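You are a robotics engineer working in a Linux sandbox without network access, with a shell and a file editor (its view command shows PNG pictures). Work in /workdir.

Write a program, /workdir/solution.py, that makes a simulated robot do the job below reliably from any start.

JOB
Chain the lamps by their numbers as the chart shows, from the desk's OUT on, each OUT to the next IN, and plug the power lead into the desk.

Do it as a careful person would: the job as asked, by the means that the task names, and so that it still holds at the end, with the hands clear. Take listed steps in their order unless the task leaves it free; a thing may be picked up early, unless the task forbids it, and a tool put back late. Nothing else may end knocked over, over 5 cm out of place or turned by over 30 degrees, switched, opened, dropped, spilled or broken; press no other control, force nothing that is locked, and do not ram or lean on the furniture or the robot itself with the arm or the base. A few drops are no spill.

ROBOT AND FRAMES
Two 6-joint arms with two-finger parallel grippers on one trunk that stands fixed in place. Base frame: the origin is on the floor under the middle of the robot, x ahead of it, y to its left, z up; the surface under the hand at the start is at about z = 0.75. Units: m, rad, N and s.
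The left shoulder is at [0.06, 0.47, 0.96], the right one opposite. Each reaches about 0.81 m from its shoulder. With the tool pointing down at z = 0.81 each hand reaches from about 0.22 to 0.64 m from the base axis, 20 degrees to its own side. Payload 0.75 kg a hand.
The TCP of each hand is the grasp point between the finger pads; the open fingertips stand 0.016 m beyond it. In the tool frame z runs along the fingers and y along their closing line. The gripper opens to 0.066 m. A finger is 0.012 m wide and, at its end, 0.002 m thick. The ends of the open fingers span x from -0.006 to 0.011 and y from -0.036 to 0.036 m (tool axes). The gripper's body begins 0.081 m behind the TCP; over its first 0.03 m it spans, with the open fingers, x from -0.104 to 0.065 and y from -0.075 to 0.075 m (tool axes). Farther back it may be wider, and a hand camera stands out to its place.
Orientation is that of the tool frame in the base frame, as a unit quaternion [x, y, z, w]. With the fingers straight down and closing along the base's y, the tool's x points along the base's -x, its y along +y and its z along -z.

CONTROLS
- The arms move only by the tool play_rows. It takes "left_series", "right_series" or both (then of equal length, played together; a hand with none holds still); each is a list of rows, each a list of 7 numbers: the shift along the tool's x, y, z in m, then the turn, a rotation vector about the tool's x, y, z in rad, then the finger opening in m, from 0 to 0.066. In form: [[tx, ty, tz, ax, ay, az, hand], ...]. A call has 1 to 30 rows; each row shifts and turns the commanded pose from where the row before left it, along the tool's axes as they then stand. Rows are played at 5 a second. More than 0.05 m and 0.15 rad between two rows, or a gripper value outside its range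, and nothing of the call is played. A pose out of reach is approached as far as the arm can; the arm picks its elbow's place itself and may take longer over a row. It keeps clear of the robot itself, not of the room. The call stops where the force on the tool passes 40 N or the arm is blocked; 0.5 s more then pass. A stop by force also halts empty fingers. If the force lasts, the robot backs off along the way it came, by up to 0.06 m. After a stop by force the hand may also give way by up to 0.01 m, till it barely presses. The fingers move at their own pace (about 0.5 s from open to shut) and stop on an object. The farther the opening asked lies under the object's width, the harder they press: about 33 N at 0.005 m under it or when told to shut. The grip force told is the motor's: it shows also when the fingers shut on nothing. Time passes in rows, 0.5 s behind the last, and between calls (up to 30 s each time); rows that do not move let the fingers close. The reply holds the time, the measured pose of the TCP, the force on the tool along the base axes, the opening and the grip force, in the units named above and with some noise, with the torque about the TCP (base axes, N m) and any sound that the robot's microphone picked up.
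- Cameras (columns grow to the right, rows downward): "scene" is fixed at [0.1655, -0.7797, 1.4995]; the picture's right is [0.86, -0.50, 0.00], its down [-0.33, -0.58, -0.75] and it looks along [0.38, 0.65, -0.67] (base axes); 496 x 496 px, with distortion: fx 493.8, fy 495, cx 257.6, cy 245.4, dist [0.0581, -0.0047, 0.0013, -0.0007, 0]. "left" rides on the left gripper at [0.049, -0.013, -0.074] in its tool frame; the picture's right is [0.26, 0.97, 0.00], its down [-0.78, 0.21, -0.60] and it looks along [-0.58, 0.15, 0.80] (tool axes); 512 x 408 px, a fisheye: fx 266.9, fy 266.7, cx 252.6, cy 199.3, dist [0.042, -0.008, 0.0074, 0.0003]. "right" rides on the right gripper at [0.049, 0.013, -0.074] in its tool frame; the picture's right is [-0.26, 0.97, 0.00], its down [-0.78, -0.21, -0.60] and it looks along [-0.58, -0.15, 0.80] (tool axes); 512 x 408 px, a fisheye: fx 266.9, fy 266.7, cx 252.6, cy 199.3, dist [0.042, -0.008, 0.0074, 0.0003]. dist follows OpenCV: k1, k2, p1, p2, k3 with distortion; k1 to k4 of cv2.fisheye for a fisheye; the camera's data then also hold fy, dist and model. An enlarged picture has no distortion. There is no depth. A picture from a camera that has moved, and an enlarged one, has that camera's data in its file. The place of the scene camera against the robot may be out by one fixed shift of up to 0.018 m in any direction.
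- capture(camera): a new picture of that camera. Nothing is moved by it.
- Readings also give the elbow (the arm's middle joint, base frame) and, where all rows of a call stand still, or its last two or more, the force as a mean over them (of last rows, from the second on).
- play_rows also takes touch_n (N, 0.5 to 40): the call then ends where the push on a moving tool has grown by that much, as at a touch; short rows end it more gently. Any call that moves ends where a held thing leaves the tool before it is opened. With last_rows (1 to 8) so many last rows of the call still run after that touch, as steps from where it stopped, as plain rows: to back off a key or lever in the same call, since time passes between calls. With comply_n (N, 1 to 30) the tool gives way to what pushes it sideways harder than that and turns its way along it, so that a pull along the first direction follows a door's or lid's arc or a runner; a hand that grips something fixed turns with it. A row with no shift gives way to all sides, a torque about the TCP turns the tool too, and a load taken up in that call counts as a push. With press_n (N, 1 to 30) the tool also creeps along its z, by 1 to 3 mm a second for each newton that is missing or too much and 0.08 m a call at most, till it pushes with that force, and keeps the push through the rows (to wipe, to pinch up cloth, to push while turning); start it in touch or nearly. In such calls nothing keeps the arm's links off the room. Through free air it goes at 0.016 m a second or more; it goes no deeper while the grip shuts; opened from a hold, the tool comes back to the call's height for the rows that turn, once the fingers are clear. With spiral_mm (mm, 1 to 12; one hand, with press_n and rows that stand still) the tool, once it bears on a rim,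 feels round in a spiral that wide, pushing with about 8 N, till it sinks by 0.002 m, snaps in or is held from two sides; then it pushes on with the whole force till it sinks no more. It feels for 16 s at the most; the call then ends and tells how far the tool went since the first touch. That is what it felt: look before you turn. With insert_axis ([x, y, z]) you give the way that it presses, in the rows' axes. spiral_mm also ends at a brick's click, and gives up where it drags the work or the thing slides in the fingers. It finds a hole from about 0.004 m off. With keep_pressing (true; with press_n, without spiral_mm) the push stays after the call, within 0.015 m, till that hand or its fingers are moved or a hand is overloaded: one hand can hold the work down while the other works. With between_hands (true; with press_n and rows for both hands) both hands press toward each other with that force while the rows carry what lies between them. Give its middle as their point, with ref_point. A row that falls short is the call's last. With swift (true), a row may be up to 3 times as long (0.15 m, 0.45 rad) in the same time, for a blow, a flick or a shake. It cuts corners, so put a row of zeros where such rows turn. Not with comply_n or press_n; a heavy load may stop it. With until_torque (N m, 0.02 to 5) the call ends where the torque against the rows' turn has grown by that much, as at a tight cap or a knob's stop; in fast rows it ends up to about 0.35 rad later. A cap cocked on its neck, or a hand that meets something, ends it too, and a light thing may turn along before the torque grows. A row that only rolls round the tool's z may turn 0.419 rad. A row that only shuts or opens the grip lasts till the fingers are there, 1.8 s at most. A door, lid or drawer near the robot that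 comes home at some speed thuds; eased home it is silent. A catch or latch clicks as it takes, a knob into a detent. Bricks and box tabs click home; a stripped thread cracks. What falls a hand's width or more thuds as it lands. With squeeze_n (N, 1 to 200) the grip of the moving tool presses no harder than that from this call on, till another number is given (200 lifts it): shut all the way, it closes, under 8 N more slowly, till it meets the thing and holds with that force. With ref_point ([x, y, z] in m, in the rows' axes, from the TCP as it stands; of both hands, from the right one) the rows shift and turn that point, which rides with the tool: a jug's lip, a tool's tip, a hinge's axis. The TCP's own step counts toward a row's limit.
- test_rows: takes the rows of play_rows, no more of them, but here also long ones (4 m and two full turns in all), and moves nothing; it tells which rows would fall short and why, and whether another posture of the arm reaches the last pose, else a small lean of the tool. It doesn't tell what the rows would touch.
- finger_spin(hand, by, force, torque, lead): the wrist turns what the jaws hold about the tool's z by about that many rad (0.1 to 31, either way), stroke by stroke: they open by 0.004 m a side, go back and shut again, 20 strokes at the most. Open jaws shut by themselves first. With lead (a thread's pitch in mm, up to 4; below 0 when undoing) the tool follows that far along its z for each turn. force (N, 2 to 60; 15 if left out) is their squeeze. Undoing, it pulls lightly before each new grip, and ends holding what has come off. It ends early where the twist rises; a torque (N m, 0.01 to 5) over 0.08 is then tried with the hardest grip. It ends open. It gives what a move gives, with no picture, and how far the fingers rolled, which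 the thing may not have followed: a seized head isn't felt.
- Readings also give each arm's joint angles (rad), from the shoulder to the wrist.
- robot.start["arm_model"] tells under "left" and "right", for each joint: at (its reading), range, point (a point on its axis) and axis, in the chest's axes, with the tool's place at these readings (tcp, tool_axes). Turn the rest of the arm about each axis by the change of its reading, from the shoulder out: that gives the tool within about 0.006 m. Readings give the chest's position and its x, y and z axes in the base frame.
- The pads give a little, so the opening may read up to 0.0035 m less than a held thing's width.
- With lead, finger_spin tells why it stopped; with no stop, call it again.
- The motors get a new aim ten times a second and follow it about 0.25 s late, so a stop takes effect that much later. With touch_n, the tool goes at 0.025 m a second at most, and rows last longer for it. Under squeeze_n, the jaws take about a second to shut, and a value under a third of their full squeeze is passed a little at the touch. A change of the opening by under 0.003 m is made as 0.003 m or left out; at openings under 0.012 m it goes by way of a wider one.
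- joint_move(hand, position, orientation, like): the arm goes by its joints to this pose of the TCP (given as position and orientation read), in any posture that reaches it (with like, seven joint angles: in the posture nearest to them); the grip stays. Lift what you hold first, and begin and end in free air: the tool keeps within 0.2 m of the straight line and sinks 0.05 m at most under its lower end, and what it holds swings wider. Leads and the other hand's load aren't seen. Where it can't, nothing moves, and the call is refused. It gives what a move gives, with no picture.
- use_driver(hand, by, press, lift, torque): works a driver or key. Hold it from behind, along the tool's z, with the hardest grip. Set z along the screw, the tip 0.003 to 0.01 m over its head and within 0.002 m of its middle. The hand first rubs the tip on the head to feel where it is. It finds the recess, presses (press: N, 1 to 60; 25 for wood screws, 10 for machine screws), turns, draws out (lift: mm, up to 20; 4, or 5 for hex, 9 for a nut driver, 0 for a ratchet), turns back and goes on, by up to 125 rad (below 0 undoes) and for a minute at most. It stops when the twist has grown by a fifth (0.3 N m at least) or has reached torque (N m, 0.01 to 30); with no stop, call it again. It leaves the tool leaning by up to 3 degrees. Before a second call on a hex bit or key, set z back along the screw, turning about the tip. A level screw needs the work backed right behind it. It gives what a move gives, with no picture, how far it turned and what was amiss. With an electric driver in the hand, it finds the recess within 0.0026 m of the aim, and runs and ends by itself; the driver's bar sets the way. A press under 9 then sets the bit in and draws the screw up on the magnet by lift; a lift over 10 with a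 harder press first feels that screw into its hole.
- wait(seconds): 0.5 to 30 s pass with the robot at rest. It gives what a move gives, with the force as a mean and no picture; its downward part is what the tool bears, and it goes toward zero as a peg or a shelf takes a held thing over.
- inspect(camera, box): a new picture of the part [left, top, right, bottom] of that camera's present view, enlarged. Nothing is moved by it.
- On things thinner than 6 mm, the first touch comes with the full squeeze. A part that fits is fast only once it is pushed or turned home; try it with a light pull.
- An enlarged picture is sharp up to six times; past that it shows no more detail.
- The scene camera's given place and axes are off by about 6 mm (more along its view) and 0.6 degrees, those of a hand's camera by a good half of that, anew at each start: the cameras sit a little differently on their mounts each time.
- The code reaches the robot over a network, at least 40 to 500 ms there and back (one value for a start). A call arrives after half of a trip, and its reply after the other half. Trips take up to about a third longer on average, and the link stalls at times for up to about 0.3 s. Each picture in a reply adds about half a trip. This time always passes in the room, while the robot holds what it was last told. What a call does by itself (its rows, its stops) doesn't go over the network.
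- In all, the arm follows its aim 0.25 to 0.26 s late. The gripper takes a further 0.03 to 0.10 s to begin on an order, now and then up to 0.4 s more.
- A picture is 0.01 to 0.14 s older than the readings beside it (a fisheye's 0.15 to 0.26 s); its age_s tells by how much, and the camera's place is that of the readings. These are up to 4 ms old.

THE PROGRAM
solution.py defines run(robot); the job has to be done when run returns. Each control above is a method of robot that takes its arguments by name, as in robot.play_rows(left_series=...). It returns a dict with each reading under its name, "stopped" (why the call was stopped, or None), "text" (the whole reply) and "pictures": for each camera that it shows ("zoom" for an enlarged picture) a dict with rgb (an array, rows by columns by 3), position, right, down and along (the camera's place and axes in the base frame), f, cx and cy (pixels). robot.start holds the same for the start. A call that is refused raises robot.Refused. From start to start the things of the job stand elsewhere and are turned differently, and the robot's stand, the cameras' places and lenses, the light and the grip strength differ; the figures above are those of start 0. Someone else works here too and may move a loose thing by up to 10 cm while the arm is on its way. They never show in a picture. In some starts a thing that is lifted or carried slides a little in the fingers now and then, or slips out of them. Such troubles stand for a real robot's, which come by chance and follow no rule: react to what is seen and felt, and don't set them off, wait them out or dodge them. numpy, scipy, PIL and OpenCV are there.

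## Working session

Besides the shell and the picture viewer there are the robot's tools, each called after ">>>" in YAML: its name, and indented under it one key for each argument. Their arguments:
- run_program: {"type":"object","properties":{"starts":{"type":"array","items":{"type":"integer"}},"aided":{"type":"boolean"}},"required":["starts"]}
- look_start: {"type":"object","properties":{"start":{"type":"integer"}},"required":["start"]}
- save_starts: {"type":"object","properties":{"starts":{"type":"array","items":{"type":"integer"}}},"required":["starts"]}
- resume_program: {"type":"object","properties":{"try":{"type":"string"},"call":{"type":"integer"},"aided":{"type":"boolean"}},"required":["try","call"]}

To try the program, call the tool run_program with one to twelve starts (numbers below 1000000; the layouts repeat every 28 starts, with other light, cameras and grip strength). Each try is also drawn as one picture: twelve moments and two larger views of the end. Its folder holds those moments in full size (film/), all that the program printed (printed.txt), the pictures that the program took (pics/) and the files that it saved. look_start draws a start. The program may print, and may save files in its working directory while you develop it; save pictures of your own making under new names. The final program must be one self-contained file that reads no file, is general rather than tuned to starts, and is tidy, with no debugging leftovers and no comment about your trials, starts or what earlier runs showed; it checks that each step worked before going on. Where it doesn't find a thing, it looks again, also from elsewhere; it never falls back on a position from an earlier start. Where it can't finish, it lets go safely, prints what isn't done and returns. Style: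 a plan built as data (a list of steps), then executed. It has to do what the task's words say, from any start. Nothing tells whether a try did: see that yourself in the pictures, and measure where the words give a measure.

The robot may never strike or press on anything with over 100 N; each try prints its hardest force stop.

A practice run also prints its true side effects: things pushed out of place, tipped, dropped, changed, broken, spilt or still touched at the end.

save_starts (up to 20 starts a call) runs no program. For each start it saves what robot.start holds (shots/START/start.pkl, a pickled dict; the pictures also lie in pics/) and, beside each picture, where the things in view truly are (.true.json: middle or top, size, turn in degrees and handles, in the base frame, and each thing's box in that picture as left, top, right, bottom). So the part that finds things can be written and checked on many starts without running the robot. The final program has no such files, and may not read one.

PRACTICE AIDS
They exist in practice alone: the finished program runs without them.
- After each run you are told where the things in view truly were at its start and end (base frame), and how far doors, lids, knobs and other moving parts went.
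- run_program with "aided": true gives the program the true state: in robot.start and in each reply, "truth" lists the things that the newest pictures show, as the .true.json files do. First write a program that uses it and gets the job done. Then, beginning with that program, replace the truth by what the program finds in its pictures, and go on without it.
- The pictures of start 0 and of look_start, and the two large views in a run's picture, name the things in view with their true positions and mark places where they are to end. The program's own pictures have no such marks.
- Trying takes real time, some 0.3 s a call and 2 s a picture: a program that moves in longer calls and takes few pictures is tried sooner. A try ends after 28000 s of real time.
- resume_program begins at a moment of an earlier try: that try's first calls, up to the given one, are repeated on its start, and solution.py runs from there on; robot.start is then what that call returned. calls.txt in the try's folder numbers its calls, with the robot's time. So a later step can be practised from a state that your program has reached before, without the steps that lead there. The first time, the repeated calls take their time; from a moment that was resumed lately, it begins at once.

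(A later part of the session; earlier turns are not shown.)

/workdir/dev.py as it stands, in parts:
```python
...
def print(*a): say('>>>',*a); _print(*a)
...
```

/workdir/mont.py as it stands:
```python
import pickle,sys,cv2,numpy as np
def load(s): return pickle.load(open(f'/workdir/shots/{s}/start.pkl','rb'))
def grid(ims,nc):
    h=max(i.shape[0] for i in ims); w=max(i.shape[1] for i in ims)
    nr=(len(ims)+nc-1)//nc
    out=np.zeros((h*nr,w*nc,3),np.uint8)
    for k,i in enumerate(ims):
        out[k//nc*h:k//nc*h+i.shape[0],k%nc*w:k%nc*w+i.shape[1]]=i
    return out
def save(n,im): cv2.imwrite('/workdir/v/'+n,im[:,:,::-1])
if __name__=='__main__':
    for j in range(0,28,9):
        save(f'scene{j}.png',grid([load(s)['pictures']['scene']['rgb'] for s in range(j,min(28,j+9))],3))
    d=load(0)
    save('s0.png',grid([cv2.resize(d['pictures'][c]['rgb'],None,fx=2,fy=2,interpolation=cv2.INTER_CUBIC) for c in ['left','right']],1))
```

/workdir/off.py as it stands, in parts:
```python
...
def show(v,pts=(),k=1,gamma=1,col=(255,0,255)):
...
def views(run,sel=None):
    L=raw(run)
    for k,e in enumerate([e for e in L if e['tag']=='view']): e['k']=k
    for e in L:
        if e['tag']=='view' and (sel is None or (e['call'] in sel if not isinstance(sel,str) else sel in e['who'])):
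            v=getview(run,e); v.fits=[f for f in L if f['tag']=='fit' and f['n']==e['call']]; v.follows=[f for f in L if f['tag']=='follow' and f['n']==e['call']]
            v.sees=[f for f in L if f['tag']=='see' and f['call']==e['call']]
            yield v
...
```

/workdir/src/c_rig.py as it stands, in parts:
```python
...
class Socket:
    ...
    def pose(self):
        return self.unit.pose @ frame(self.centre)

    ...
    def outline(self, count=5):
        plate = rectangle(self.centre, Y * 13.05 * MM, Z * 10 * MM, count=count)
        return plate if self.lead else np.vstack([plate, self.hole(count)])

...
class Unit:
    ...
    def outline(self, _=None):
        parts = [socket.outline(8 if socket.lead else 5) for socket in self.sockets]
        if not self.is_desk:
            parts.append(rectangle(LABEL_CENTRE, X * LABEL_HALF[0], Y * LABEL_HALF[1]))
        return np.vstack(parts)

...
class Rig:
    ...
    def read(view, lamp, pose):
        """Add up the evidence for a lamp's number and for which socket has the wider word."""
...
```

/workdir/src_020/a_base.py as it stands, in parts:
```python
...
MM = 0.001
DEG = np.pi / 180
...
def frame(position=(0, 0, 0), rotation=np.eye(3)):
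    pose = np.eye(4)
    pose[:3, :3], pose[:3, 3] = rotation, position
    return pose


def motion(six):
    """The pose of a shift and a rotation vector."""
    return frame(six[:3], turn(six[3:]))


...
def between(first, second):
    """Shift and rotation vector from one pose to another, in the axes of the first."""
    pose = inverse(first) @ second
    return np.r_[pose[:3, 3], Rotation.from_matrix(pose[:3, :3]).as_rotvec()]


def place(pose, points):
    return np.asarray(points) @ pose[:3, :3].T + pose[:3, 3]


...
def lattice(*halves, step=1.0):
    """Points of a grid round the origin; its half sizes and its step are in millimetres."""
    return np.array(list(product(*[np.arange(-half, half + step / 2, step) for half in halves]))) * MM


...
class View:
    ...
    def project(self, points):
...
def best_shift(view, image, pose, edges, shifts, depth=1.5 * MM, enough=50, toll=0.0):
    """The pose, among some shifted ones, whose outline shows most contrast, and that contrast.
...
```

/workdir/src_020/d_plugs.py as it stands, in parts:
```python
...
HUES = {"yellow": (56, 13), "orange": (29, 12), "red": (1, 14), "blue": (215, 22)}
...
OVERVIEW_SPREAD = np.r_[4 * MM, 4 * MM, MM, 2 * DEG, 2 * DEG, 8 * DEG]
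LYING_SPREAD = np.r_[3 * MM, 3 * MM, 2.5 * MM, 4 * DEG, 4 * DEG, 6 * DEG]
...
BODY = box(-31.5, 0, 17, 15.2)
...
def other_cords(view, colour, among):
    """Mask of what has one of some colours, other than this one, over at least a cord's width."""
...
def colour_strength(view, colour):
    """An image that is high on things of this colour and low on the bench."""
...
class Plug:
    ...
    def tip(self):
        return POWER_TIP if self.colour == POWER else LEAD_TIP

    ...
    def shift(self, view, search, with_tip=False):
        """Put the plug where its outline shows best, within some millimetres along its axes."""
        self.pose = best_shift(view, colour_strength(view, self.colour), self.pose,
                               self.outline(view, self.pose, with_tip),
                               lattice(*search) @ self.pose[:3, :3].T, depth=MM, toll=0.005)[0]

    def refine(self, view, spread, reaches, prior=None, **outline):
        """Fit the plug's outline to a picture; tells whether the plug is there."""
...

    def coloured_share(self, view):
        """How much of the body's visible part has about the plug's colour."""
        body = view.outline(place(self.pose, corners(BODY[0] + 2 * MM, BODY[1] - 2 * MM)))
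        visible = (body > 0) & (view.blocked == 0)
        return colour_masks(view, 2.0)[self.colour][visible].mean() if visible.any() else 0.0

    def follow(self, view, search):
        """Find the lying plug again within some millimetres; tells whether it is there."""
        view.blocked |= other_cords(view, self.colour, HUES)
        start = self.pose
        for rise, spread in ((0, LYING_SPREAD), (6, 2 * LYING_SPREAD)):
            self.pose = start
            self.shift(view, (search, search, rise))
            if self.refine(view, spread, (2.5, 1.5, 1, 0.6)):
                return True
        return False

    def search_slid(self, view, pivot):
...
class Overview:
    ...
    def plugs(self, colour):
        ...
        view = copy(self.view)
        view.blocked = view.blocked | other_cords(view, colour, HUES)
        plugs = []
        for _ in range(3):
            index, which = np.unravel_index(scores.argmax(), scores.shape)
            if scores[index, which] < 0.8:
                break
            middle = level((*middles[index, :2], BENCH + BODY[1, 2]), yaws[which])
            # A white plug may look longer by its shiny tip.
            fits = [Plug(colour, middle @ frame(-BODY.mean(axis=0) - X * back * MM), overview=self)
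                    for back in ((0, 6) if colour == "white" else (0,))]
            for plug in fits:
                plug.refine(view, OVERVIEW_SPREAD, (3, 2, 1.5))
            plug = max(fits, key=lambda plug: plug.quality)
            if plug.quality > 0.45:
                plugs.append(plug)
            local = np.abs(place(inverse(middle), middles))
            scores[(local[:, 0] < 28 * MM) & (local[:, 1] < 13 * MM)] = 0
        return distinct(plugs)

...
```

View /workdir/v/a.png

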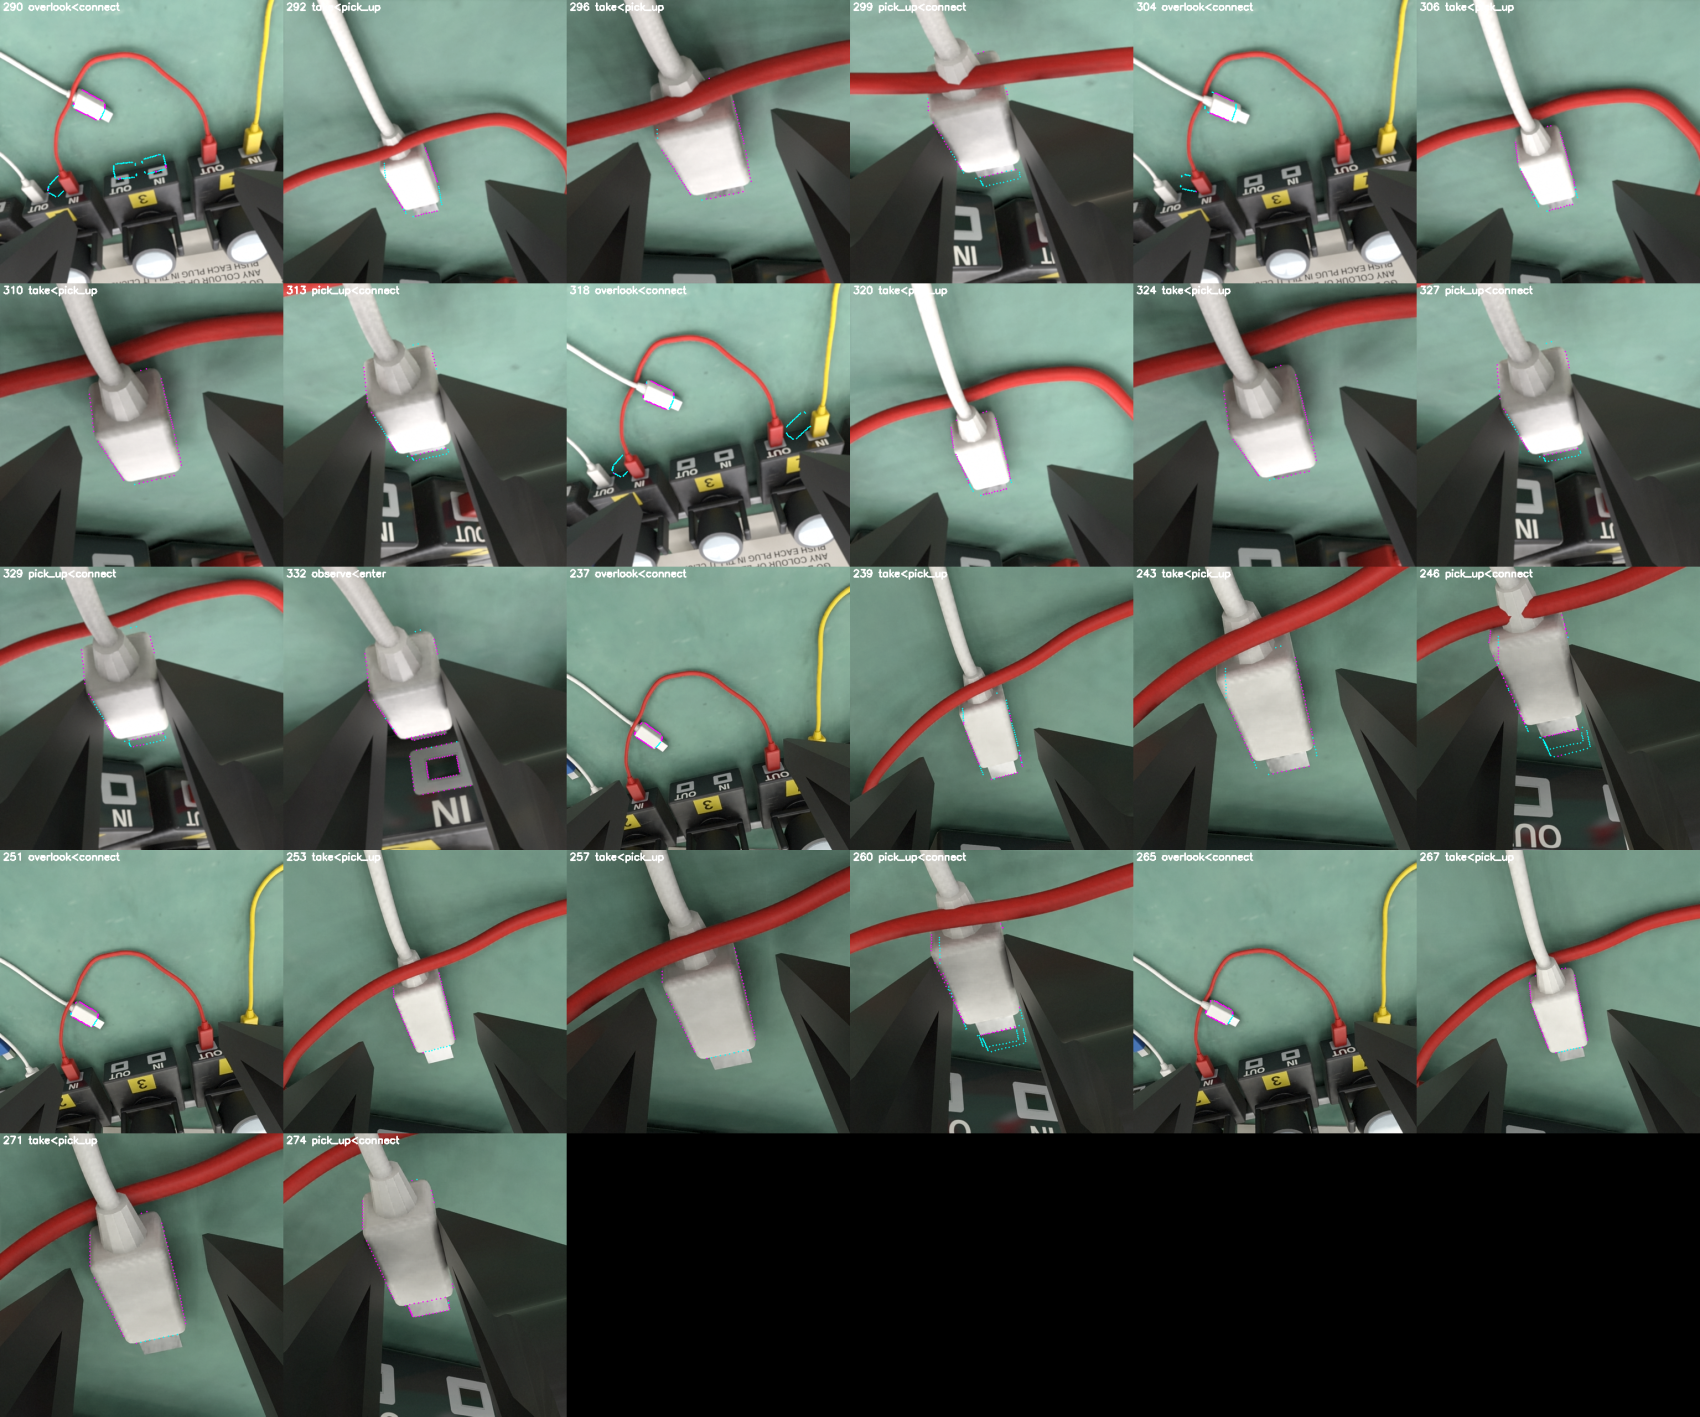

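```bash
cd /workdir && cat > e23.py <<'E'
from off import *
rng=np.random.default_rng(0)
def follow(self,view,search,tip):
    view.blocked = view.blocked|other_cords(view, self.colour, HUES)
    start = self.pose
    for rise, spread in ((0, LYING_SPREAD), (6, 2 * LYING_SPREAD)):
        self.pose = start
        self.shift(view, (search, search, rise),tip)
        if self.refine(view, spread, (2.5, 1.5, 1, 0.6),with_tip=tip==1):
            return True
    return False
ims=[]
for r in sys.argv[1:]:
    r=os.path.basename(r)
    for v in views(r,'take<'):
        if not v.follows or v.follows[0]['colour']!='white' or 'is_home' in v.who: continue
        f=v.follows[0]; out=[]; ps=[]
        base=Plug('white',f['pose']).lying
        st=base@motion(np.r_[rng.uniform(-3,3,2)*MM,0,0,0,rng.uniform(-3,3)*DEG])
        for tip in(0,1,2):
            p=Plug('white',st); ok=follow(p,copy(v),10,tip); d=between(base,p.pose); ps.append(p)
            out.append('%s q%.2f x%5.1f z%5.1f p%5.1f y%5.1f'%('ok' if ok else 'NO',p.quality,d[0]/MM,d[2]/MM,d[4]/DEG,d[5]/DEG))
        print(r,v.n,'%.2f'%f['q'],' | '.join(out))
        if np.linalg.norm(ps[0].middle-ps[1].middle)>2.5*MM:
            im=show(v,[place(ps[0].pose,ps[0].outline(v,ps[0].pose)[:,:3])],col=(0,0,255))
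            for u in v.project(place(ps[1].pose,ps[1].outline(v,ps[1].pose,True)[:,:3])): cv2.circle(im,tuple(u.round().astype(int)),1,(255,0,255),-1)
            cv2.putText(im,f'{r} {v.n}',(5,18),0,.6,(255,255,255),2); ims.append(im)
g=grid(ims[:24],6); save('a.png',cv2.resize(g,None,fx=1700/g.shape[1],fy=1700/g.shape[1],interpolation=cv2.INTER_AREA))
E
python3 e23.py runs/020_* runs/021_*
```

```text
020_start10 163 0.88 ok q0.88 x -0.0 z -0.0 p  0.2 y -0.0 | ok q0.89 x  0.1 z -0.2 p  0.2 y  0.0 | ok q0.88 x -0.0 z -0.0 p  0.2 y -0.0
020_start10 167 1.00 ok q1.00 x -0.0 z  0.1 p -0.3 y -0.0 | ok q1.00 x -0.0 z  0.0 p  0.1 y -0.1 | ok q1.00 x  0.0 z  0.1 p -0.3 y  0.0
020_start10 305 0.89 ok q0.89 x  0.0 z -0.1 p  0.3 y  0.0 | ok q0.92 x -0.1 z -0.1 p  0.7 y -0.1 | ok q0.89 x -0.0 z -0.1 p  0.4 y  0.0
020_start10 309 0.96 ok q0.96 x  0.0 z  0.0 p -0.2 y  0.0 | ok q0.97 x -0.0 z -0.0 p  0.1 y -0.1 | ok q0.96 x  0.0 z  0.0 p -0.1 y -0.0
020_start10 356 0.71 ok q0.64 x  0.2 z -1.6 p  0.9 y -0.1 | ok q0.58 x  0.4 z -1.7 p  1.0 y  0.1 | ok q0.64 x  0.2 z -1.6 p  0.9 y -0.1
020_start10 360 0.87 ok q0.89 x  0.3 z -1.9 p -1.0 y  0.2 | ok q0.97 x -4.0 z -1.4 p -0.4 y  0.3 | ok q0.98 x -3.7 z -1.4 p -1.0 y  0.4
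020_start11 230 0.90 ok q0.90 x  0.2 z -1.8 p  1.1 y  0.1 | ok q0.91 x  0.1 z -1.8 p  1.6 y  0.0 | ok q0.90 x  0.1 z -1.8 p  1.2 y  0.1
020_start11 234 0.93 ok q0.93 x -0.0 z -0.4 p  0.3 y -0.0 | ok q0.94 x  0.1 z -0.5 p  0.2 y  0.1 | ok q0.93 x -0.0 z -0.4 p  0.3 y -0.0
020_start11 262 0.85 ok q0.85 x  0.1 z -1.9 p  0.9 y  0.1 | ok q0.88 x  0.2 z -2.0 p  1.0 y  0.0 | ok q0.85 x  0.1 z -1.9 p  1.0 y  0.0
020_start11 266 0.32 ok q0.51 x 12.6 z -0.4 p -0.0 y -4.9 | NO q0.31 x  2.2 z -6.4 p  2.7 y -1.0 | NO q0.07 x -1.6 z -7.0 p  1.8 y-12.0
020_start11 275 0.84 ok q0.84 x  0.0 z -0.8 p  2.0 y -0.0 | ok q0.86 x  0.1 z -0.9 p  2.0 y  0.1 | ok q0.84 x  0.0 z -0.8 p  2.0 y -0.0
020_start11 279 0.75 ok q0.80 x  5.0 z -0.5 p  1.8 y  0.1 | ok q0.90 x -0.2 z -1.5 p  1.7 y -0.3 | ok q0.86 x -0.0 z -1.7 p  1.6 y  0.0
020_start11 288 0.87 ok q0.87 x  0.1 z -2.8 p  2.0 y  0.0 | ok q0.56 x-12.3 z  0.7 p -4.4 y -0.8 | ok q0.60 x -8.0 z -1.3 p -1.1 y  0.2
020_start11 292 0.81 ok q0.78 x -2.8 z -0.7 p -1.6 y -0.4 | ok q0.89 x -6.4 z -4.1 p  1.4 y -0.2 | ok q0.84 x -6.8 z -3.4 p  0.9 y -0.2
020_start11 339 0.63 ok q0.68 x -0.1 z  0.5 p -1.7 y -0.0 | ok q0.96 x -0.8 z -5.8 p  1.8 y -1.8 | ok q0.98 x -0.8 z -5.5 p  1.3 y -1.6
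020_start11 343 0.78 ok q0.73 x -0.5 z  0.6 p -0.9 y -0.2 | ok q0.83 x -0.0 z -4.9 p  5.0 y -2.5 | ok q0.73 x -0.5 z  0.6 p -0.9 y -0.2
020_start5 136 0.88 ok q0.88 x  0.0 z -0.1 p  0.2 y  0.0 | ok q0.89 x  0.0 z -0.0 p  0.0 y -0.0 | ok q0.88 x  0.0 z -0.1 p  0.2 y  0.0
020_start5 140 0.94 ok q0.94 x  0.0 z  0.0 p -0.2 y  0.0 | ok q0.97 x  0.0 z  0.0 p -0.2 y -0.0 | ok q0.94 x  0.0 z  0.0 p -0.2 y -0.0
020_start5 222 0.88 ok q0.88 x  0.0 z -0.0 p  0.1 y  0.0 | ok q0.88 x  0.1 z  0.0 p -0.3 y  0.0 | ok q0.88 x -0.0 z -0.0 p  0.1 y  0.0
020_start5 226 0.88 ok q0.88 x  0.0 z  0.0 p -0.1 y  0.0 | ok q0.91 x  0.1 z  0.0 p -0.3 y -0.0 | ok q0.88 x  0.0 z  0.0 p -0.1 y  0.0
020_start5 254 0.88 ok q0.88 x  0.0 z -0.1 p  0.5 y -0.0 | ok q0.87 x  0.1 z -0.2 p  0.2 y  0.0 | ok q0.88 x  0.0 z -0.1 p  0.5 y -0.0
020_start5 258 0.93 ok q0.93 x  0.0 z -0.0 p -0.2 y  0.0 | ok q0.94 x  0.0 z -0.1 p -0.0 y  0.0 | ok q0.93 x  0.0 z -0.0 p -0.2 y  0.0
020_start7 151 0.88 ok q0.88 x -0.0 z -0.9 p  0.2 y -0.0 | ok q0.89 x  0.1 z -0.9 p -0.1 y  0.0 | ok q0.88 x -0.0 z -0.9 p  0.2 y -0.0
020_start7 155 0.92 ok q0.92 x -0.0 z -0.6 p -0.2 y -0.0 | ok q0.93 x  0.1 z -0.7 p -0.4 y  0.0 | ok q0.92 x -0.0 z -0.6 p -0.2 y -0.0
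020_start7 255 0.88 ok q0.88 x -0.0 z  0.0 p -0.0 y -0.0 | ok q0.88 x  0.0 z  0.1 p -0.4 y -0.0 | ok q0.88 x -0.0 z  0.0 p -0.0 y -0.0
020_start7 259 0.88 ok q0.88 x  0.0 z  0.0 p -0.4 y  0.0 | ok q0.90 x  0.1 z  0.0 p -0.7 y  0.0 | ok q0.88 x  0.0 z  0.0 p -0.4 y  0.0
020_start7 287 0.76 ok q0.81 x  0.1 z  0.2 p -0.9 y  0.2 | ok q0.60 x -1.0 z -0.1 p  4.1 y -0.1 | ok q0.81 x  0.1 z  0.2 p -0.9 y  0.2
020_start7 291 0.99 ok q0.99 x  0.1 z -0.1 p -0.2 y  0.0 | ok q0.99 x  0.1 z -0.1 p -0.2 y  0.0 | ok q0.99 x  0.1 z -0.1 p -0.2 y  0.0
020_start8 137 0.88 ok q0.88 x  0.0 z -2.0 p  0.2 y  0.0 | ok q0.90 x  0.1 z -2.1 p -0.0 y  0.0 | ok q0.88 x  0.0 z -2.0 p  0.2 y  0.0
020_start8 141 0.94 ok q0.94 x -0.0 z -1.2 p -0.1 y -0.0 | ok q0.93 x  0.1 z -1.2 p -0.3 y  0.0 | ok q0.94 x -0.0 z -1.1 p -0.1 y -0.0
020_start8 249 0.89 ok q0.89 x  0.1 z -1.2 p  0.7 y  0.0 | ok q0.91 x  0.3 z -1.2 p  0.2 y  0.1 | ok q0.89 x  0.1 z -1.2 p  0.8 y  0.0
020_start8 253 0.96 ok q0.97 x -0.0 z -1.1 p -0.0 y  0.0 | ok q0.96 x  0.0 z -1.2 p -0.1 y -0.0 | ok q0.97 x -0.0 z -1.1 p -0.0 y  0.0
020_start8 300 0.67 ok q0.75 x -0.3 z  0.4 p -1.5 y  0.3 | ok q0.50 x -0.1 z  0.2 p -1.1 y  0.2 | ok q0.75 x -0.3 z  0.4 p -1.5 y  0.3
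020_start8 304 0.97 ok q0.97 x  0.7 z  0.1 p -0.9 y -0.1 | ok q0.87 x  0.6 z  0.2 p -0.9 y -0.1 | ok q0.97 x  0.7 z  0.1 p -0.9 y -0.1
020_start9 121 0.88 ok q0.88 x  0.0 z -0.0 p  0.1 y  0.0 | ok q0.88 x  0.0 z -0.1 p  0.4 y -0.0 | ok q0.88 x  0.0 z -0.0 p  0.1 y  0.0
020_start9 125 0.88 ok q0.88 x  0.0 z  0.1 p -0.3 y  0.0 | ok q0.88 x -0.0 z  0.0 p  0.0 y -0.0 | ok q0.88 x  0.0 z  0.1 p -0.3 y  0.0
020_start9 230 0.88 ok q0.88 x  0.2 z -0.4 p  0.6 y  0.1 | ok q0.89 x  0.2 z -0.5 p  0.8 y  0.0 | ok q0.88 x  0.2 z -0.4 p  0.6 y  0.1
020_start9 234 0.88 ok q0.88 x  0.0 z  0.1 p -0.3 y  0.0 | ok q0.90 x  0.0 z  0.0 p -0.2 y -0.0 | ok q0.88 x  0.0 z  0.1 p -0.3 y  0.0
020_start9 278 0.85 ok q0.85 x -0.0 z -0.1 p  0.5 y  0.0 | ok q0.86 x  0.1 z -0.3 p  0.7 y  0.1 | ok q0.85 x  0.0 z -0.1 p  0.4 y  0.0
020_start9 282 0.86 ok q0.86 x  0.0 z -0.1 p  0.2 y  0.0 | ok q0.88 x  0.0 z -0.1 p  0.3 y -0.0 | ok q0.86 x  0.0 z -0.1 p  0.3 y  0.0
021_start12 154 0.88 ok q0.88 x  0.0 z -1.0 p  0.5 y  0.0 | ok q0.90 x  0.1 z -1.1 p  0.5 y  0.0 | ok q0.88 x  0.0 z -1.0 p  0.5 y  0.0
021_start12 158 0.93 ok q0.78 x -1.3 z  3.8 p -8.0 y  2.5 | ok q0.93 x  0.1 z -2.0 p  0.4 y  0.0 | ok q0.93 x -0.0 z -1.9 p  0.5 y -0.0
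021_start12 260 0.90 ok q0.90 x  0.0 z -0.5 p  1.1 y -0.0 | ok q0.93 x  0.3 z -0.6 p  0.4 y  0.1 | ok q0.90 x -0.0 z -0.5 p  1.2 y -0.0
021_start12 264 0.97 ok q0.97 x -0.0 z -1.6 p  0.2 y  0.0 | ok q0.96 x  0.0 z -1.6 p  0.2 y -0.0 | ok q0.97 x -0.0 z -1.6 p  0.2 y  0.0
021_start12 277 0.90 ok q0.90 x  0.1 z -0.6 p  0.4 y  0.0 | ok q0.90 x  0.1 z -0.8 p  0.4 y  0.0 | ok q0.90 x  0.0 z -0.6 p  0.4 y  0.0
021_start12 281 0.99 ok q0.75 x  4.5 z  0.5 p -1.2 y -0.3 | ok q0.98 x  0.0 z -1.0 p  0.3 y -0.0 | ok q0.99 x -0.0 z -1.0 p  0.4 y -0.0
021_start12 312 0.90 ok q0.90 x -0.2 z -0.1 p -3.3 y  0.1 | ok q0.99 x -4.6 z -0.8 p  0.5 y -0.1 | ok q0.97 x -4.6 z -0.8 p  0.7 y -0.1
021_start12 316 0.93 ok q0.95 x -0.5 z -0.4 p -2.1 y  0.2 | ok q0.94 x -1.8 z -0.8 p -0.1 y -0.3 | ok q0.95 x -0.5 z -0.4 p -2.1 y  0.2
021_start12 345 1.00 ok q1.00 x  0.2 z -0.9 p  2.2 y  0.0 | ok q1.00 x  0.1 z -0.9 p  2.6 y -0.0 | ok q1.00 x  0.1 z -0.8 p  2.2 y  0.0
021_start12 349 0.95 ok q0.94 x -0.2 z -0.6 p -1.0 y -0.0 | ok q0.96 x  0.3 z -1.1 p  1.9 y -0.7 | ok q0.97 x -0.7 z -0.4 p -1.0 y -0.2
021_start13 161 1.00 ok q1.00 x -0.0 z -1.9 p  0.6 y -0.0 | ok q0.97 x  0.1 z -2.0 p  0.4 y  0.0 | ok q1.00 x -0.0 z -1.9 p  0.6 y -0.0
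021_start13 165 1.00 ok q1.00 x -0.0 z -1.8 p -0.4 y -0.0 | ok q0.99 x -0.1 z -1.8 p -0.0 y -0.1 | ok q1.00 x -0.0 z -1.8 p -0.4 y -0.0
021_start13 216 0.60 ok q0.88 x -4.7 z -2.2 p  0.1 y -0.2 | ok q0.87 x -4.7 z -2.4 p  0.3 y -0.2 | ok q0.88 x -4.7 z -2.2 p  0.1 y -0.2
021_start13 220 0.99 ok q0.99 x  0.0 z -1.8 p -0.8 y -0.0 | ok q0.96 x -0.1 z -1.8 p -0.2 y -0.1 | ok q0.99 x -0.0 z -1.8 p -0.8 y -0.0
021_start13 251 0.90 ok q0.89 x -0.1 z  0.1 p -0.1 y  0.0 | ok q0.79 x -0.0 z  0.0 p -0.1 y  0.3 | ok q0.89 x -0.1 z  0.1 p -0.1 y  0.0
021_start13 255 1.00 ok q1.00 x  0.0 z -0.4 p -1.1 y -0.0 | ok q1.00 x  0.0 z -0.4 p -1.1 y -0.0 | ok q1.00 x  0.0 z -0.4 p -1.1 y -0.0
021_start14 123 0.73 ok q0.73 x -0.6 z  1.0 p -1.6 y  0.3 | ok q0.92 x -6.4 z -0.5 p  0.1 y  0.3 | ok q0.89 x -6.4 z -0.6 p  0.3 y  0.2
021_start14 127 0.88 ok q0.88 x -0.0 z -1.5 p -0.1 y  0.0 | ok q0.90 x  0.0 z -1.5 p -0.3 y -0.0 | ok q0.88 x -0.0 z -1.5 p -0.1 y  0.0
021_start14 213 0.88 ok q0.88 x  0.1 z -0.1 p -0.0 y  0.0 | ok q0.89 x  0.2 z -0.1 p -0.2 y  0.0 | ok q0.88 x  0.1 z -0.1 p -0.0 y  0.0
021_start14 217 0.90 ok q0.90 x  0.0 z -0.2 p -0.3 y  0.0 | ok q0.91 x  0.0 z -0.2 p -0.4 y -0.0 | ok q0.90 x  0.0 z -0.2 p -0.3 y  0.0
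021_start14 245 0.65 ok q0.67 x  0.1 z -1.4 p  2.1 y  0.3 | ok q0.85 x -7.8 z -0.9 p -0.6 y  1.4 | ok q0.85 x -7.9 z -0.8 p -0.6 y  1.3
021_start14 249 0.76 ok q0.74 x -0.9 z -3.7 p  1.9 y  0.6 | ok q0.69 x -1.0 z -4.4 p  5.9 y -1.3 | ok q0.74 x -0.9 z -3.7 p  1.9 y  0.6
021_start17 178 0.88 ok q0.88 x  0.0 z -0.1 p  0.4 y  0.0 | ok q0.90 x  0.2 z -0.3 p  0.4 y  0.1 | ok q0.88 x  0.0 z -0.1 p  0.4 y  0.0
021_start17 182 0.71 ok q0.75 x -3.9 z  3.2 p -4.4 y  1.2 | ok q0.62 x -3.2 z  2.8 p -4.3 y -1.5 | ok q0.75 x -3.9 z  3.2 p -4.4 y  1.2
021_start17 264 0.88 ok q0.88 x  0.0 z -0.1 p  0.2 y  0.0 | ok q0.90 x -0.0 z -0.2 p  0.6 y -0.0 | ok q0.88 x -0.0 z -0.1 p  0.3 y  0.0
021_start17 268 0.88 ok q0.88 x  0.0 z -0.1 p  0.1 y  0.0 | ok q0.91 x  0.1 z -0.1 p  0.0 y  0.1 | ok q0.88 x  0.0 z -0.1 p  0.2 y  0.0
021_start17 297 1.00 ok q0.98 x -0.1 z  0.0 p -0.7 y -0.0 | ok q0.98 x  0.1 z -0.2 p  0.3 y -0.5 | ok q0.98 x -0.1 z  0.0 p -0.7 y -0.0
021_start17 301 0.84 ok q0.84 x -0.1 z  0.0 p  0.0 y  0.0 | ok q0.92 x -0.1 z -0.4 p  0.0 y  0.2 | ok q0.84 x -0.2 z  0.0 p -0.2 y  0.2
021_start18 244 0.89 ok q0.89 x -0.0 z -0.3 p  1.1 y -0.0 | ok q0.92 x -0.4 z -0.1 p  2.0 y -0.3 | ok q0.89 x -0.0 z -0.3 p  1.1 y -0.0
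021_start18 248 0.89 ok q0.62 x -0.2 z  4.6 p -7.2 y  2.5 | ok q0.92 x  0.0 z -0.2 p  0.6 y -0.0 | ok q0.89 x  0.0 z -0.2 p  0.5 y  0.0
021_start18 292 0.69 ok q0.72 x  1.4 z -2.2 p  2.2 y -0.7 | ok q0.84 x -5.6 z -1.5 p  1.6 y  0.4 | ok q0.87 x -5.6 z -1.3 p  1.2 y  0.3
021_start18 296 0.93 ok q0.93 x -0.4 z -1.0 p -1.6 y  0.0 | ok q0.73 x  1.1 z -1.8 p  0.3 y -0.2 | ok q0.93 x -0.4 z -1.0 p -1.6 y  0.0
021_start18 306 0.81 ok q0.78 x  0.1 z  0.9 p -3.9 y -0.0 | ok q0.60 x  0.1 z  0.9 p -4.0 y  0.1 | ok q0.78 x  0.1 z  0.9 p -3.9 y -0.0
021_start18 310 0.99 ok q0.99 x  0.1 z -0.7 p  1.6 y  0.0 | ok q0.82 x  0.1 z -0.7 p  1.6 y  0.0 | ok q0.99 x  0.1 z -0.7 p  1.6 y  0.0
021_start18 320 0.88 ok q0.88 x  0.0 z  0.8 p -2.9 y -0.0 | ok q0.63 x -0.0 z  0.8 p -2.8 y -0.0 | ok q0.86 x -0.0 z  0.8 p -2.8 y -0.0
021_start18 324 0.97 ok q0.97 x  0.1 z -1.2 p  2.6 y  0.1 | ok q0.83 x -0.1 z -1.2 p  3.1 y  0.0 | ok q0.97 x  0.1 z -1.2 p  2.6 y  0.1
021_start19 133 0.99 ok q0.99 x  0.0 z -0.1 p -0.4 y  0.0 | ok q0.94 x  0.0 z -0.1 p -0.4 y  0.0 | ok q0.99 x -0.0 z -0.1 p -0.4 y -0.0
021_start19 137 0.99 ok q0.99 x -0.0 z -0.0 p -0.3 y -0.0 | ok q0.99 x  0.1 z -0.1 p -0.4 y -0.0 | ok q0.99 x -0.0 z -0.0 p -0.3 y -0.0
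021_start19 225 0.88 ok q0.88 x -0.0 z  0.1 p -0.3 y -0.0 | ok q0.86 x  0.1 z  0.1 p -0.6 y  0.0 | ok q0.88 x -0.0 z  0.1 p -0.3 y -0.0
021_start19 229 0.99 ok q0.99 x  0.0 z  0.1 p -0.5 y  0.0 | ok q0.99 x  0.0 z  0.1 p -0.6 y -0.0 | ok q0.99 x  0.0 z  0.1 p -0.5 y  0.0
021_start19 256 1.00 ok q1.00 x  0.1 z -0.3 p  0.0 y  0.0 | ok q1.00 x  0.2 z -0.3 p -0.4 y  0.1 | ok q1.00 x  0.1 z -0.3 p  0.0 y  0.0
021_start19 260 0.97 ok q0.94 x  0.0 z  0.7 p -2.7 y -0.0 | ok q0.99 x -0.5 z -0.2 p -0.2 y -0.2 | ok q0.94 x  0.0 z  0.7 p -2.7 y -0.0
021_start20 227 0.88 ok q0.88 x  0.1 z -0.2 p  0.3 y  0.0 | ok q0.87 x  0.1 z -0.2 p  0.2 y  0.0 | ok q0.88 x  0.1 z -0.2 p  0.3 y  0.0
021_start20 231 0.88 ok q0.88 x  0.0 z  0.1 p -0.5 y  0.0 | ok q0.89 x  0.0 z  0.1 p -0.5 y -0.0 | ok q0.88 x  0.0 z  0.1 p -0.5 y  0.0
021_start20 264 0.71 ok q0.71 x  0.2 z -1.5 p  4.0 y  0.1 | ok q0.84 x -9.0 z  0.1 p  0.2 y  1.3 | ok q0.85 x -9.3 z  0.4 p  0.0 y  1.2
021_start20 268 0.69 ok q0.65 x -0.5 z -1.6 p  2.9 y  0.0 | ok q0.90 x -8.4 z -0.4 p -0.3 y  1.8 | ok q0.89 x -8.4 z -0.2 p -0.9 y  1.9
021_start21 121 0.89 ok q0.89 x -0.0 z -0.2 p  0.4 y -0.0 | ok q0.87 x  0.1 z -0.2 p -0.1 y  0.1 | ok q0.89 x -0.0 z -0.2 p  0.4 y -0.0
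021_start21 125 0.92 ok q0.92 x -0.0 z -0.6 p  0.3 y  0.0 | ok q0.94 x  0.1 z -0.6 p  0.0 y  0.1 | ok q0.92 x -0.0 z -0.6 p  0.3 y  0.0
021_start21 212 0.88 ok q0.88 x  0.0 z -0.3 p  0.1 y  0.0 | ok q0.87 x  0.1 z -0.3 p -0.2 y  0.1 | ok q0.88 x  0.0 z -0.3 p  0.1 y  0.0
021_start21 216 0.99 ok q0.99 x -0.0 z  0.0 p -0.0 y -0.0 | ok q0.99 x  0.0 z  0.0 p -0.2 y -0.0 | ok q0.99 x -0.0 z  0.0 p -0.0 y -0.0
021_start21 243 0.88 ok q0.88 x  0.1 z -0.2 p  0.2 y  0.0 | ok q0.87 x  0.2 z -0.3 p  0.0 y  0.1 | ok q0.88 x  0.1 z -0.2 p  0.3 y  0.0
021_start21 247 0.88 ok q0.88 x  0.0 z -0.3 p  0.1 y  0.0 | ok q0.90 x  0.1 z -0.3 p -0.1 y  0.0 | ok q0.88 x  0.0 z -0.3 p  0.1 y  0.0
021_start22 207 0.89 ok q0.89 x  0.2 z -0.4 p -0.1 y  0.1 | ok q0.91 x  0.0 z -0.4 p  0.3 y -0.1 | ok q0.89 x  0.1 z -0.4 p -0.0 y  0.0
021_start22 211 0.97 ok q0.64 x -0.7 z  4.2 p -8.0 y  2.7 | ok q0.96 x  0.0 z -0.9 p -0.1 y -0.0 | ok q0.97 x -0.0 z -0.9 p -0.1 y  0.0
021_start22 239 0.53 ok q0.61 x  1.4 z -0.6 p -0.4 y -0.7 | ok q0.87 x -4.8 z -2.2 p  0.4 y -0.8 | ok q0.86 x -5.2 z -1.9 p  0.6 y -0.8
021_start22 243 0.71 ok q0.74 x  0.9 z -1.4 p  0.1 y -0.1 | ok q0.90 x -6.3 z -1.3 p -0.1 y  0.2 | ok q0.86 x -6.6 z -1.1 p -0.0 y  0.1
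021_start22 253 0.86 ok q0.86 x  0.2 z -1.5 p  0.4 y  0.1 | ok q0.91 x  0.4 z -1.6 p  0.3 y  0.1 | ok q0.86 x  0.1 z -1.4 p  0.6 y  0.0
021_start22 257 0.85 ok q0.74 x  7.0 z -1.4 p  0.4 y -0.3 | ok q0.90 x  0.1 z -1.3 p  0.0 y  0.0 | ok q0.85 x -0.2 z -1.1 p -0.0 y -0.1
021_start22 267 0.89 ok q0.89 x -0.0 z -0.1 p  0.2 y -0.0 | ok q0.90 x  0.1 z -0.1 p -0.0 y  0.0 | ok q0.89 x -0.0 z -0.1 p  0.2 y -0.0
021_start22 271 0.88 ok q0.71 x -1.2 z  4.8 p -4.2 y  3.0 | ok q0.91 x  0.0 z -1.4 p  4.7 y  0.1 | ok q0.88 x -0.0 z -1.3 p  4.5 y  0.0
021_start23 131 0.89 ok q0.89 x  0.2 z -0.5 p  1.0 y -0.2 | ok q0.91 x  0.3 z -0.5 p  0.5 y -0.2 | ok q0.89 x  0.2 z -0.5 p  1.0 y -0.2
021_start23 135 0.88 ok q0.88 x  0.1 z -0.1 p -0.0 y  0.0 | ok q0.91 x  0.2 z -0.1 p -0.1 y  0.1 | ok q0.88 x  0.0 z -0.0 p  0.0 y  0.0
021_start23 232 0.90 ok q0.90 x -0.0 z -0.2 p  1.0 y -0.0 | ok q0.93 x  0.2 z -0.2 p  0.2 y  0.0 | ok q0.90 x -0.0 z -0.2 p  0.9 y -0.0
021_start23 236 0.94 ok q0.94 x -0.0 z -0.1 p  0.3 y -0.0 | ok q0.96 x  0.1 z -0.1 p  0.0 y  0.0 | ok q0.94 x -0.0 z -0.1 p  0.3 y -0.0
021_start23 263 0.76 ok q0.76 x -0.5 z  0.3 p -0.2 y  0.0 | ok q0.88 x -8.2 z  0.1 p  0.2 y  0.1 | ok q0.85 x -8.3 z  0.2 p  0.4 y  0.1
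021_start23 267 0.71 ok q0.74 x  0.2 z -0.6 p  1.6 y -0.0 | ok q0.89 x -7.5 z -0.1 p -0.7 y  0.7 | ok q0.85 x -7.7 z -0.1 p -0.5 y  0.6
```

View /workdir/v/a.png

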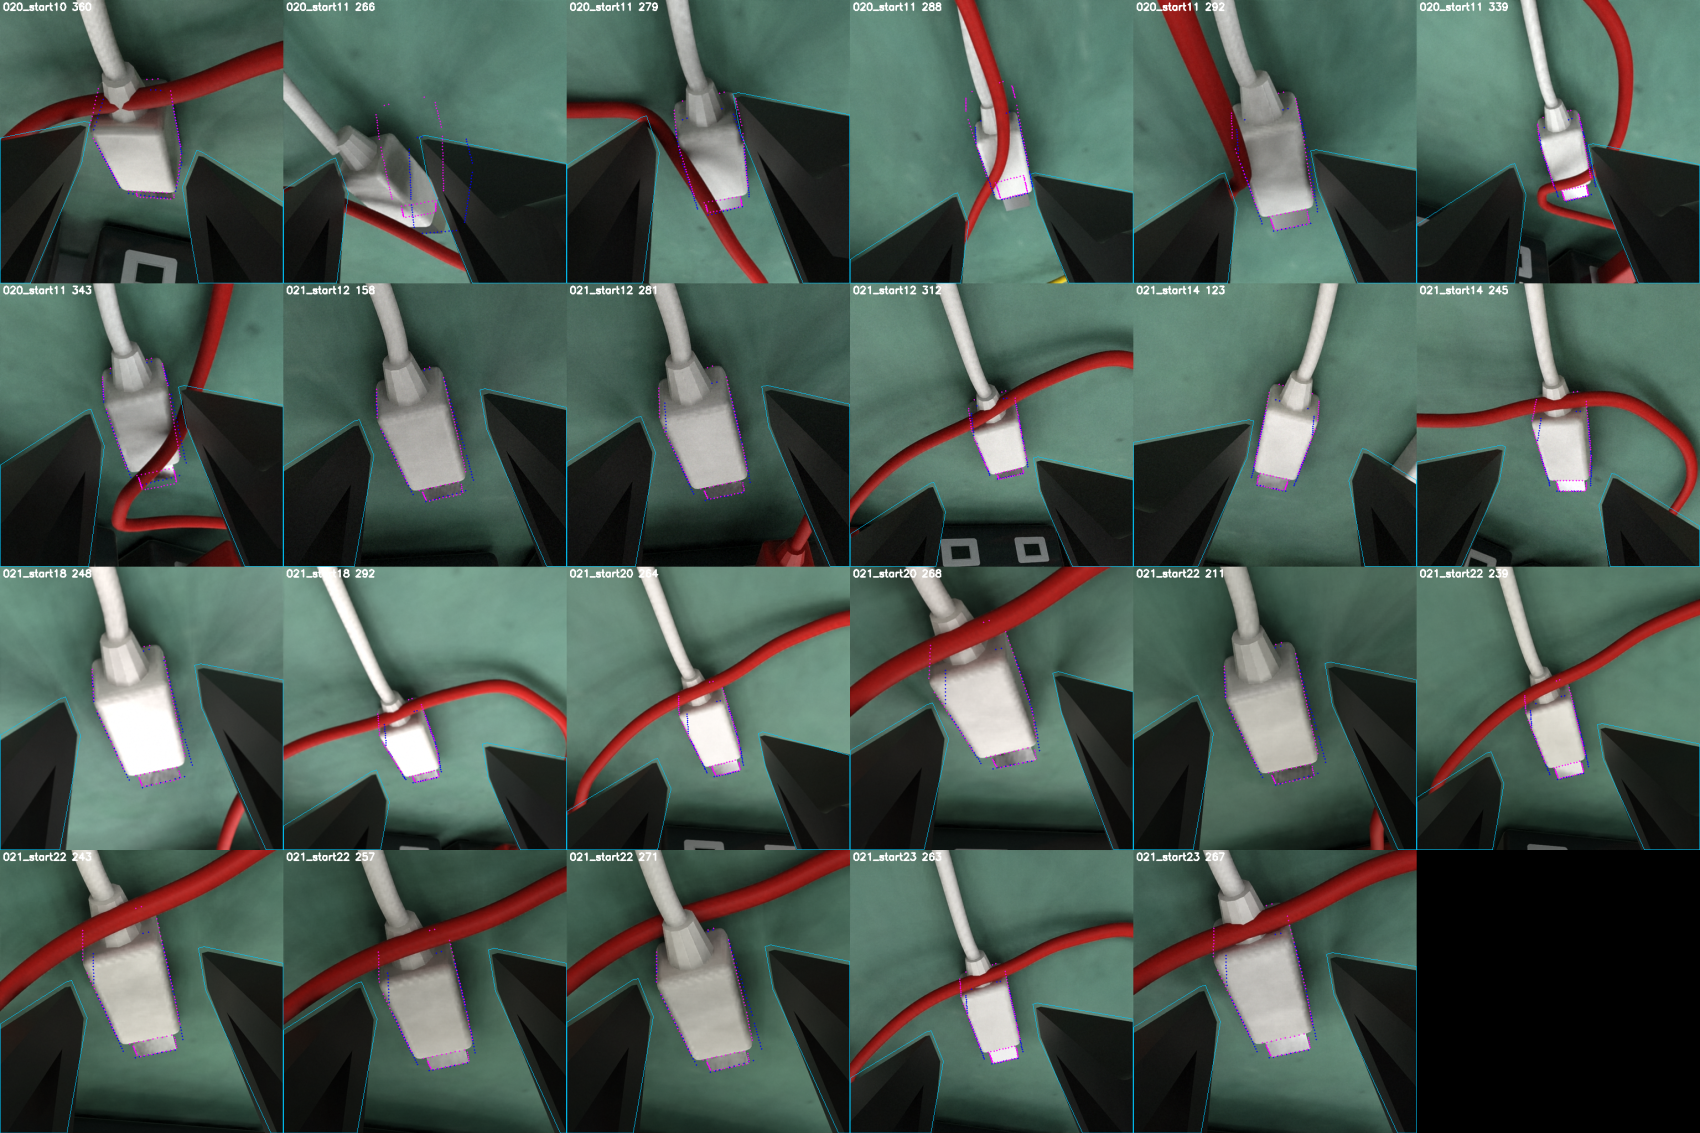

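```bash
cd /workdir && python3 - <<'E'
p='src/d_plugs.py'; s=open(p).read()
s=s.replace('''        self.pose = best_shift(view, colour_strength(view, self.colour), self.pose,
                               self.outline(view, self.pose, with_tip),
                               lattice(*search) @ self.pose[:3, :3].T, depth=MM, toll=0.005)[0]
''','''        step = 1 if max(search) < 15 else 2
        shifts = lattice(*search, step=step) @ self.pose[:3, :3].T
        self.pose = best_shift(view, colour_strength(view, self.colour), self.pose,
                               self.outline(view, self.pose, with_tip), shifts, step * MM,
                               toll=0.005 / step ** 2)[0]
''')
s=s.replace('''    def coloured_share(self, view):
''','''    def settle(self, view, spread, reaches, **outline):
        """Like refine; a white plug looks longer by its shiny tip, and is also tried farther back."""
        tries = [Plug(self.colour, self.pose @ frame(-X * back * MM))
                 for back in ((0, 6) if self.colour == "white" else (0,))]
        seen, best = max(((plug.refine(view, spread, reaches, **outline), plug) for plug in tries),
                         key=lambda tried: tried[0] + tried[1].quality)
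        self.pose, self.quality = best.pose, best.quality
        return seen

    def coloured_share(self, view):
''')
s=s.replace('''    def follow(self, view, search):
        """Find the lying plug again within some millimetres; tells whether it is there."""
        view.blocked |= other_cords(view, self.colour, HUES)
        start = self.pose
        for rise, spread in ((0, LYING_SPREAD), (6, 2 * LYING_SPREAD)):
            self.pose = start
            self.shift(view, (search, search, rise))
            if self.refine(view, spread, (2.5, 1.5, 1, 0.6)):
                return True
        return False
''','''    def follow(self, view, *searches, loose=True):
        """Find the plug again within some millimetres; tells whether it is there."""
        view.blocked |= other_cords(view, self.colour, HUES)
        start, with_tip = self.pose, loose and self.colour == "white"
        for search, (rise, slack) in product(searches, ((0, 1), (6, 2))):
            self.pose = start
            self.shift(view, (search, search, rise), with_tip)
            if self.settle(view, slack * LYING_SPREAD, (2.5, 1.5, 1, 0.6), with_tip=with_tip):
                return True
        self.pose = start
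        return False
''')
s=s.replace('''            # A white plug may look longer by its shiny tip.
            fits = [Plug(colour, middle @ frame(-BODY.mean(axis=0) - X * back * MM), overview=self)
                    for back in ((0, 6) if colour == "white" else (0,))]
            for plug in fits:
                plug.refine(view, OVERVIEW_SPREAD, (3, 2, 1.5))
            plug = max(fits, key=lambda plug: plug.quality)
''','''            plug = Plug(colour, middle @ frame(-BODY.mean(axis=0)), overview=self)
            plug.settle(view, OVERVIEW_SPREAD, (3, 2, 1.5))
''')
open(p,'w').write(s)
E
cat > e24.py <<'E'
from off import *
rng=np.random.default_rng(0)
ims=[]
for r in sys.argv[1:]:
    r=os.path.basename(r)
    for v in views(r,'take<'):
        if not v.follows or v.follows[0]['colour']!='white' or 'is_home' in v.who: continue
        f=v.follows[0]
        base=Plug('white',f['pose']).lying
        st=base@motion(np.r_[rng.uniform(-3,3,2)*MM,0,0,0,rng.uniform(-3,3)*DEG])
        p=Plug('white',st); ok=p.follow(copy(v),10); d=between(base,p.pose)
        if p.quality<.85 or abs(d[0])>2*MM:
            print(r,v.n,'%.2f'%f['q'],'%s q%.2f x%5.1f z%5.1f p%5.1f y%5.1f'%('ok' if ok else 'NO',p.quality,d[0]/MM,d[2]/MM,d[4]/DEG,d[5]/DEG))
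        if p.quality<.85 :
            im=show(v,[place(p.pose,p.outline(v,p.pose,True)[:,:3])])
            cv2.putText(im,f'{r} {v.n} {p.quality:.2f}',(5,18),0,.6,(255,255,255),2); ims.append(im)
g=grid(ims[:20],5); save('a.png',cv2.resize(g,None,fx=1700/g.shape[1],fy=1700/g.shape[1],interpolation=cv2.INTER_AREA))
E
python3 e24.py runs/020_* runs/021_*
```

```text
020_start10 356 0.71 ok q1.00 x -6.1 z -1.0 p  0.1 y  0.6
020_start10 360 0.87 ok q0.97 x -4.0 z -1.4 p -0.4 y  0.3
020_start11 266 0.32 NO q0.31 x  2.9 z  0.0 p  0.0 y  0.9
020_start11 288 0.87 ok q0.56 x-12.3 z  0.7 p -4.4 y -0.8
020_start11 292 0.81 ok q0.89 x -6.4 z -4.1 p  1.4 y -0.2
021_start12 312 0.90 ok q0.99 x -4.6 z -0.8 p  0.5 y -0.1
021_start13 216 0.60 ok q0.87 x -4.7 z -2.4 p  0.3 y -0.2
021_start14 123 0.73 ok q0.92 x -6.4 z -0.5 p  0.1 y  0.3
021_start14 245 0.65 ok q0.85 x -7.8 z -0.9 p -0.6 y  1.4
021_start14 249 0.76 ok q0.89 x -9.7 z -1.3 p -1.3 y  2.9
021_start17 182 0.71 ok q0.91 x -3.2 z -2.3 p  5.3 y -1.1
021_start18 292 0.69 ok q0.84 x -5.6 z -1.5 p  1.6 y  0.4
021_start18 296 0.93 ok q0.84 x -4.3 z -2.5 p  5.0 y -0.9
021_start18 320 0.88 ok q0.81 x -1.6 z -4.1 p 11.5 y -0.7
021_start20 264 0.71 ok q0.84 x -9.0 z  0.1 p  0.2 y  1.3
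021_start20 268 0.69 ok q0.90 x -8.4 z -0.4 p -0.3 y  1.8
021_start22 239 0.53 ok q0.87 x -4.8 z -2.2 p  0.4 y -0.8
021_start22 243 0.71 ok q0.90 x -6.3 z -1.3 p -0.1 y  0.2
021_start23 263 0.76 ok q0.88 x -8.2 z  0.1 p  0.2 y  0.1
021_start23 267 0.71 ok q0.89 x -7.5 z -0.1 p -0.7 y  0.7
```

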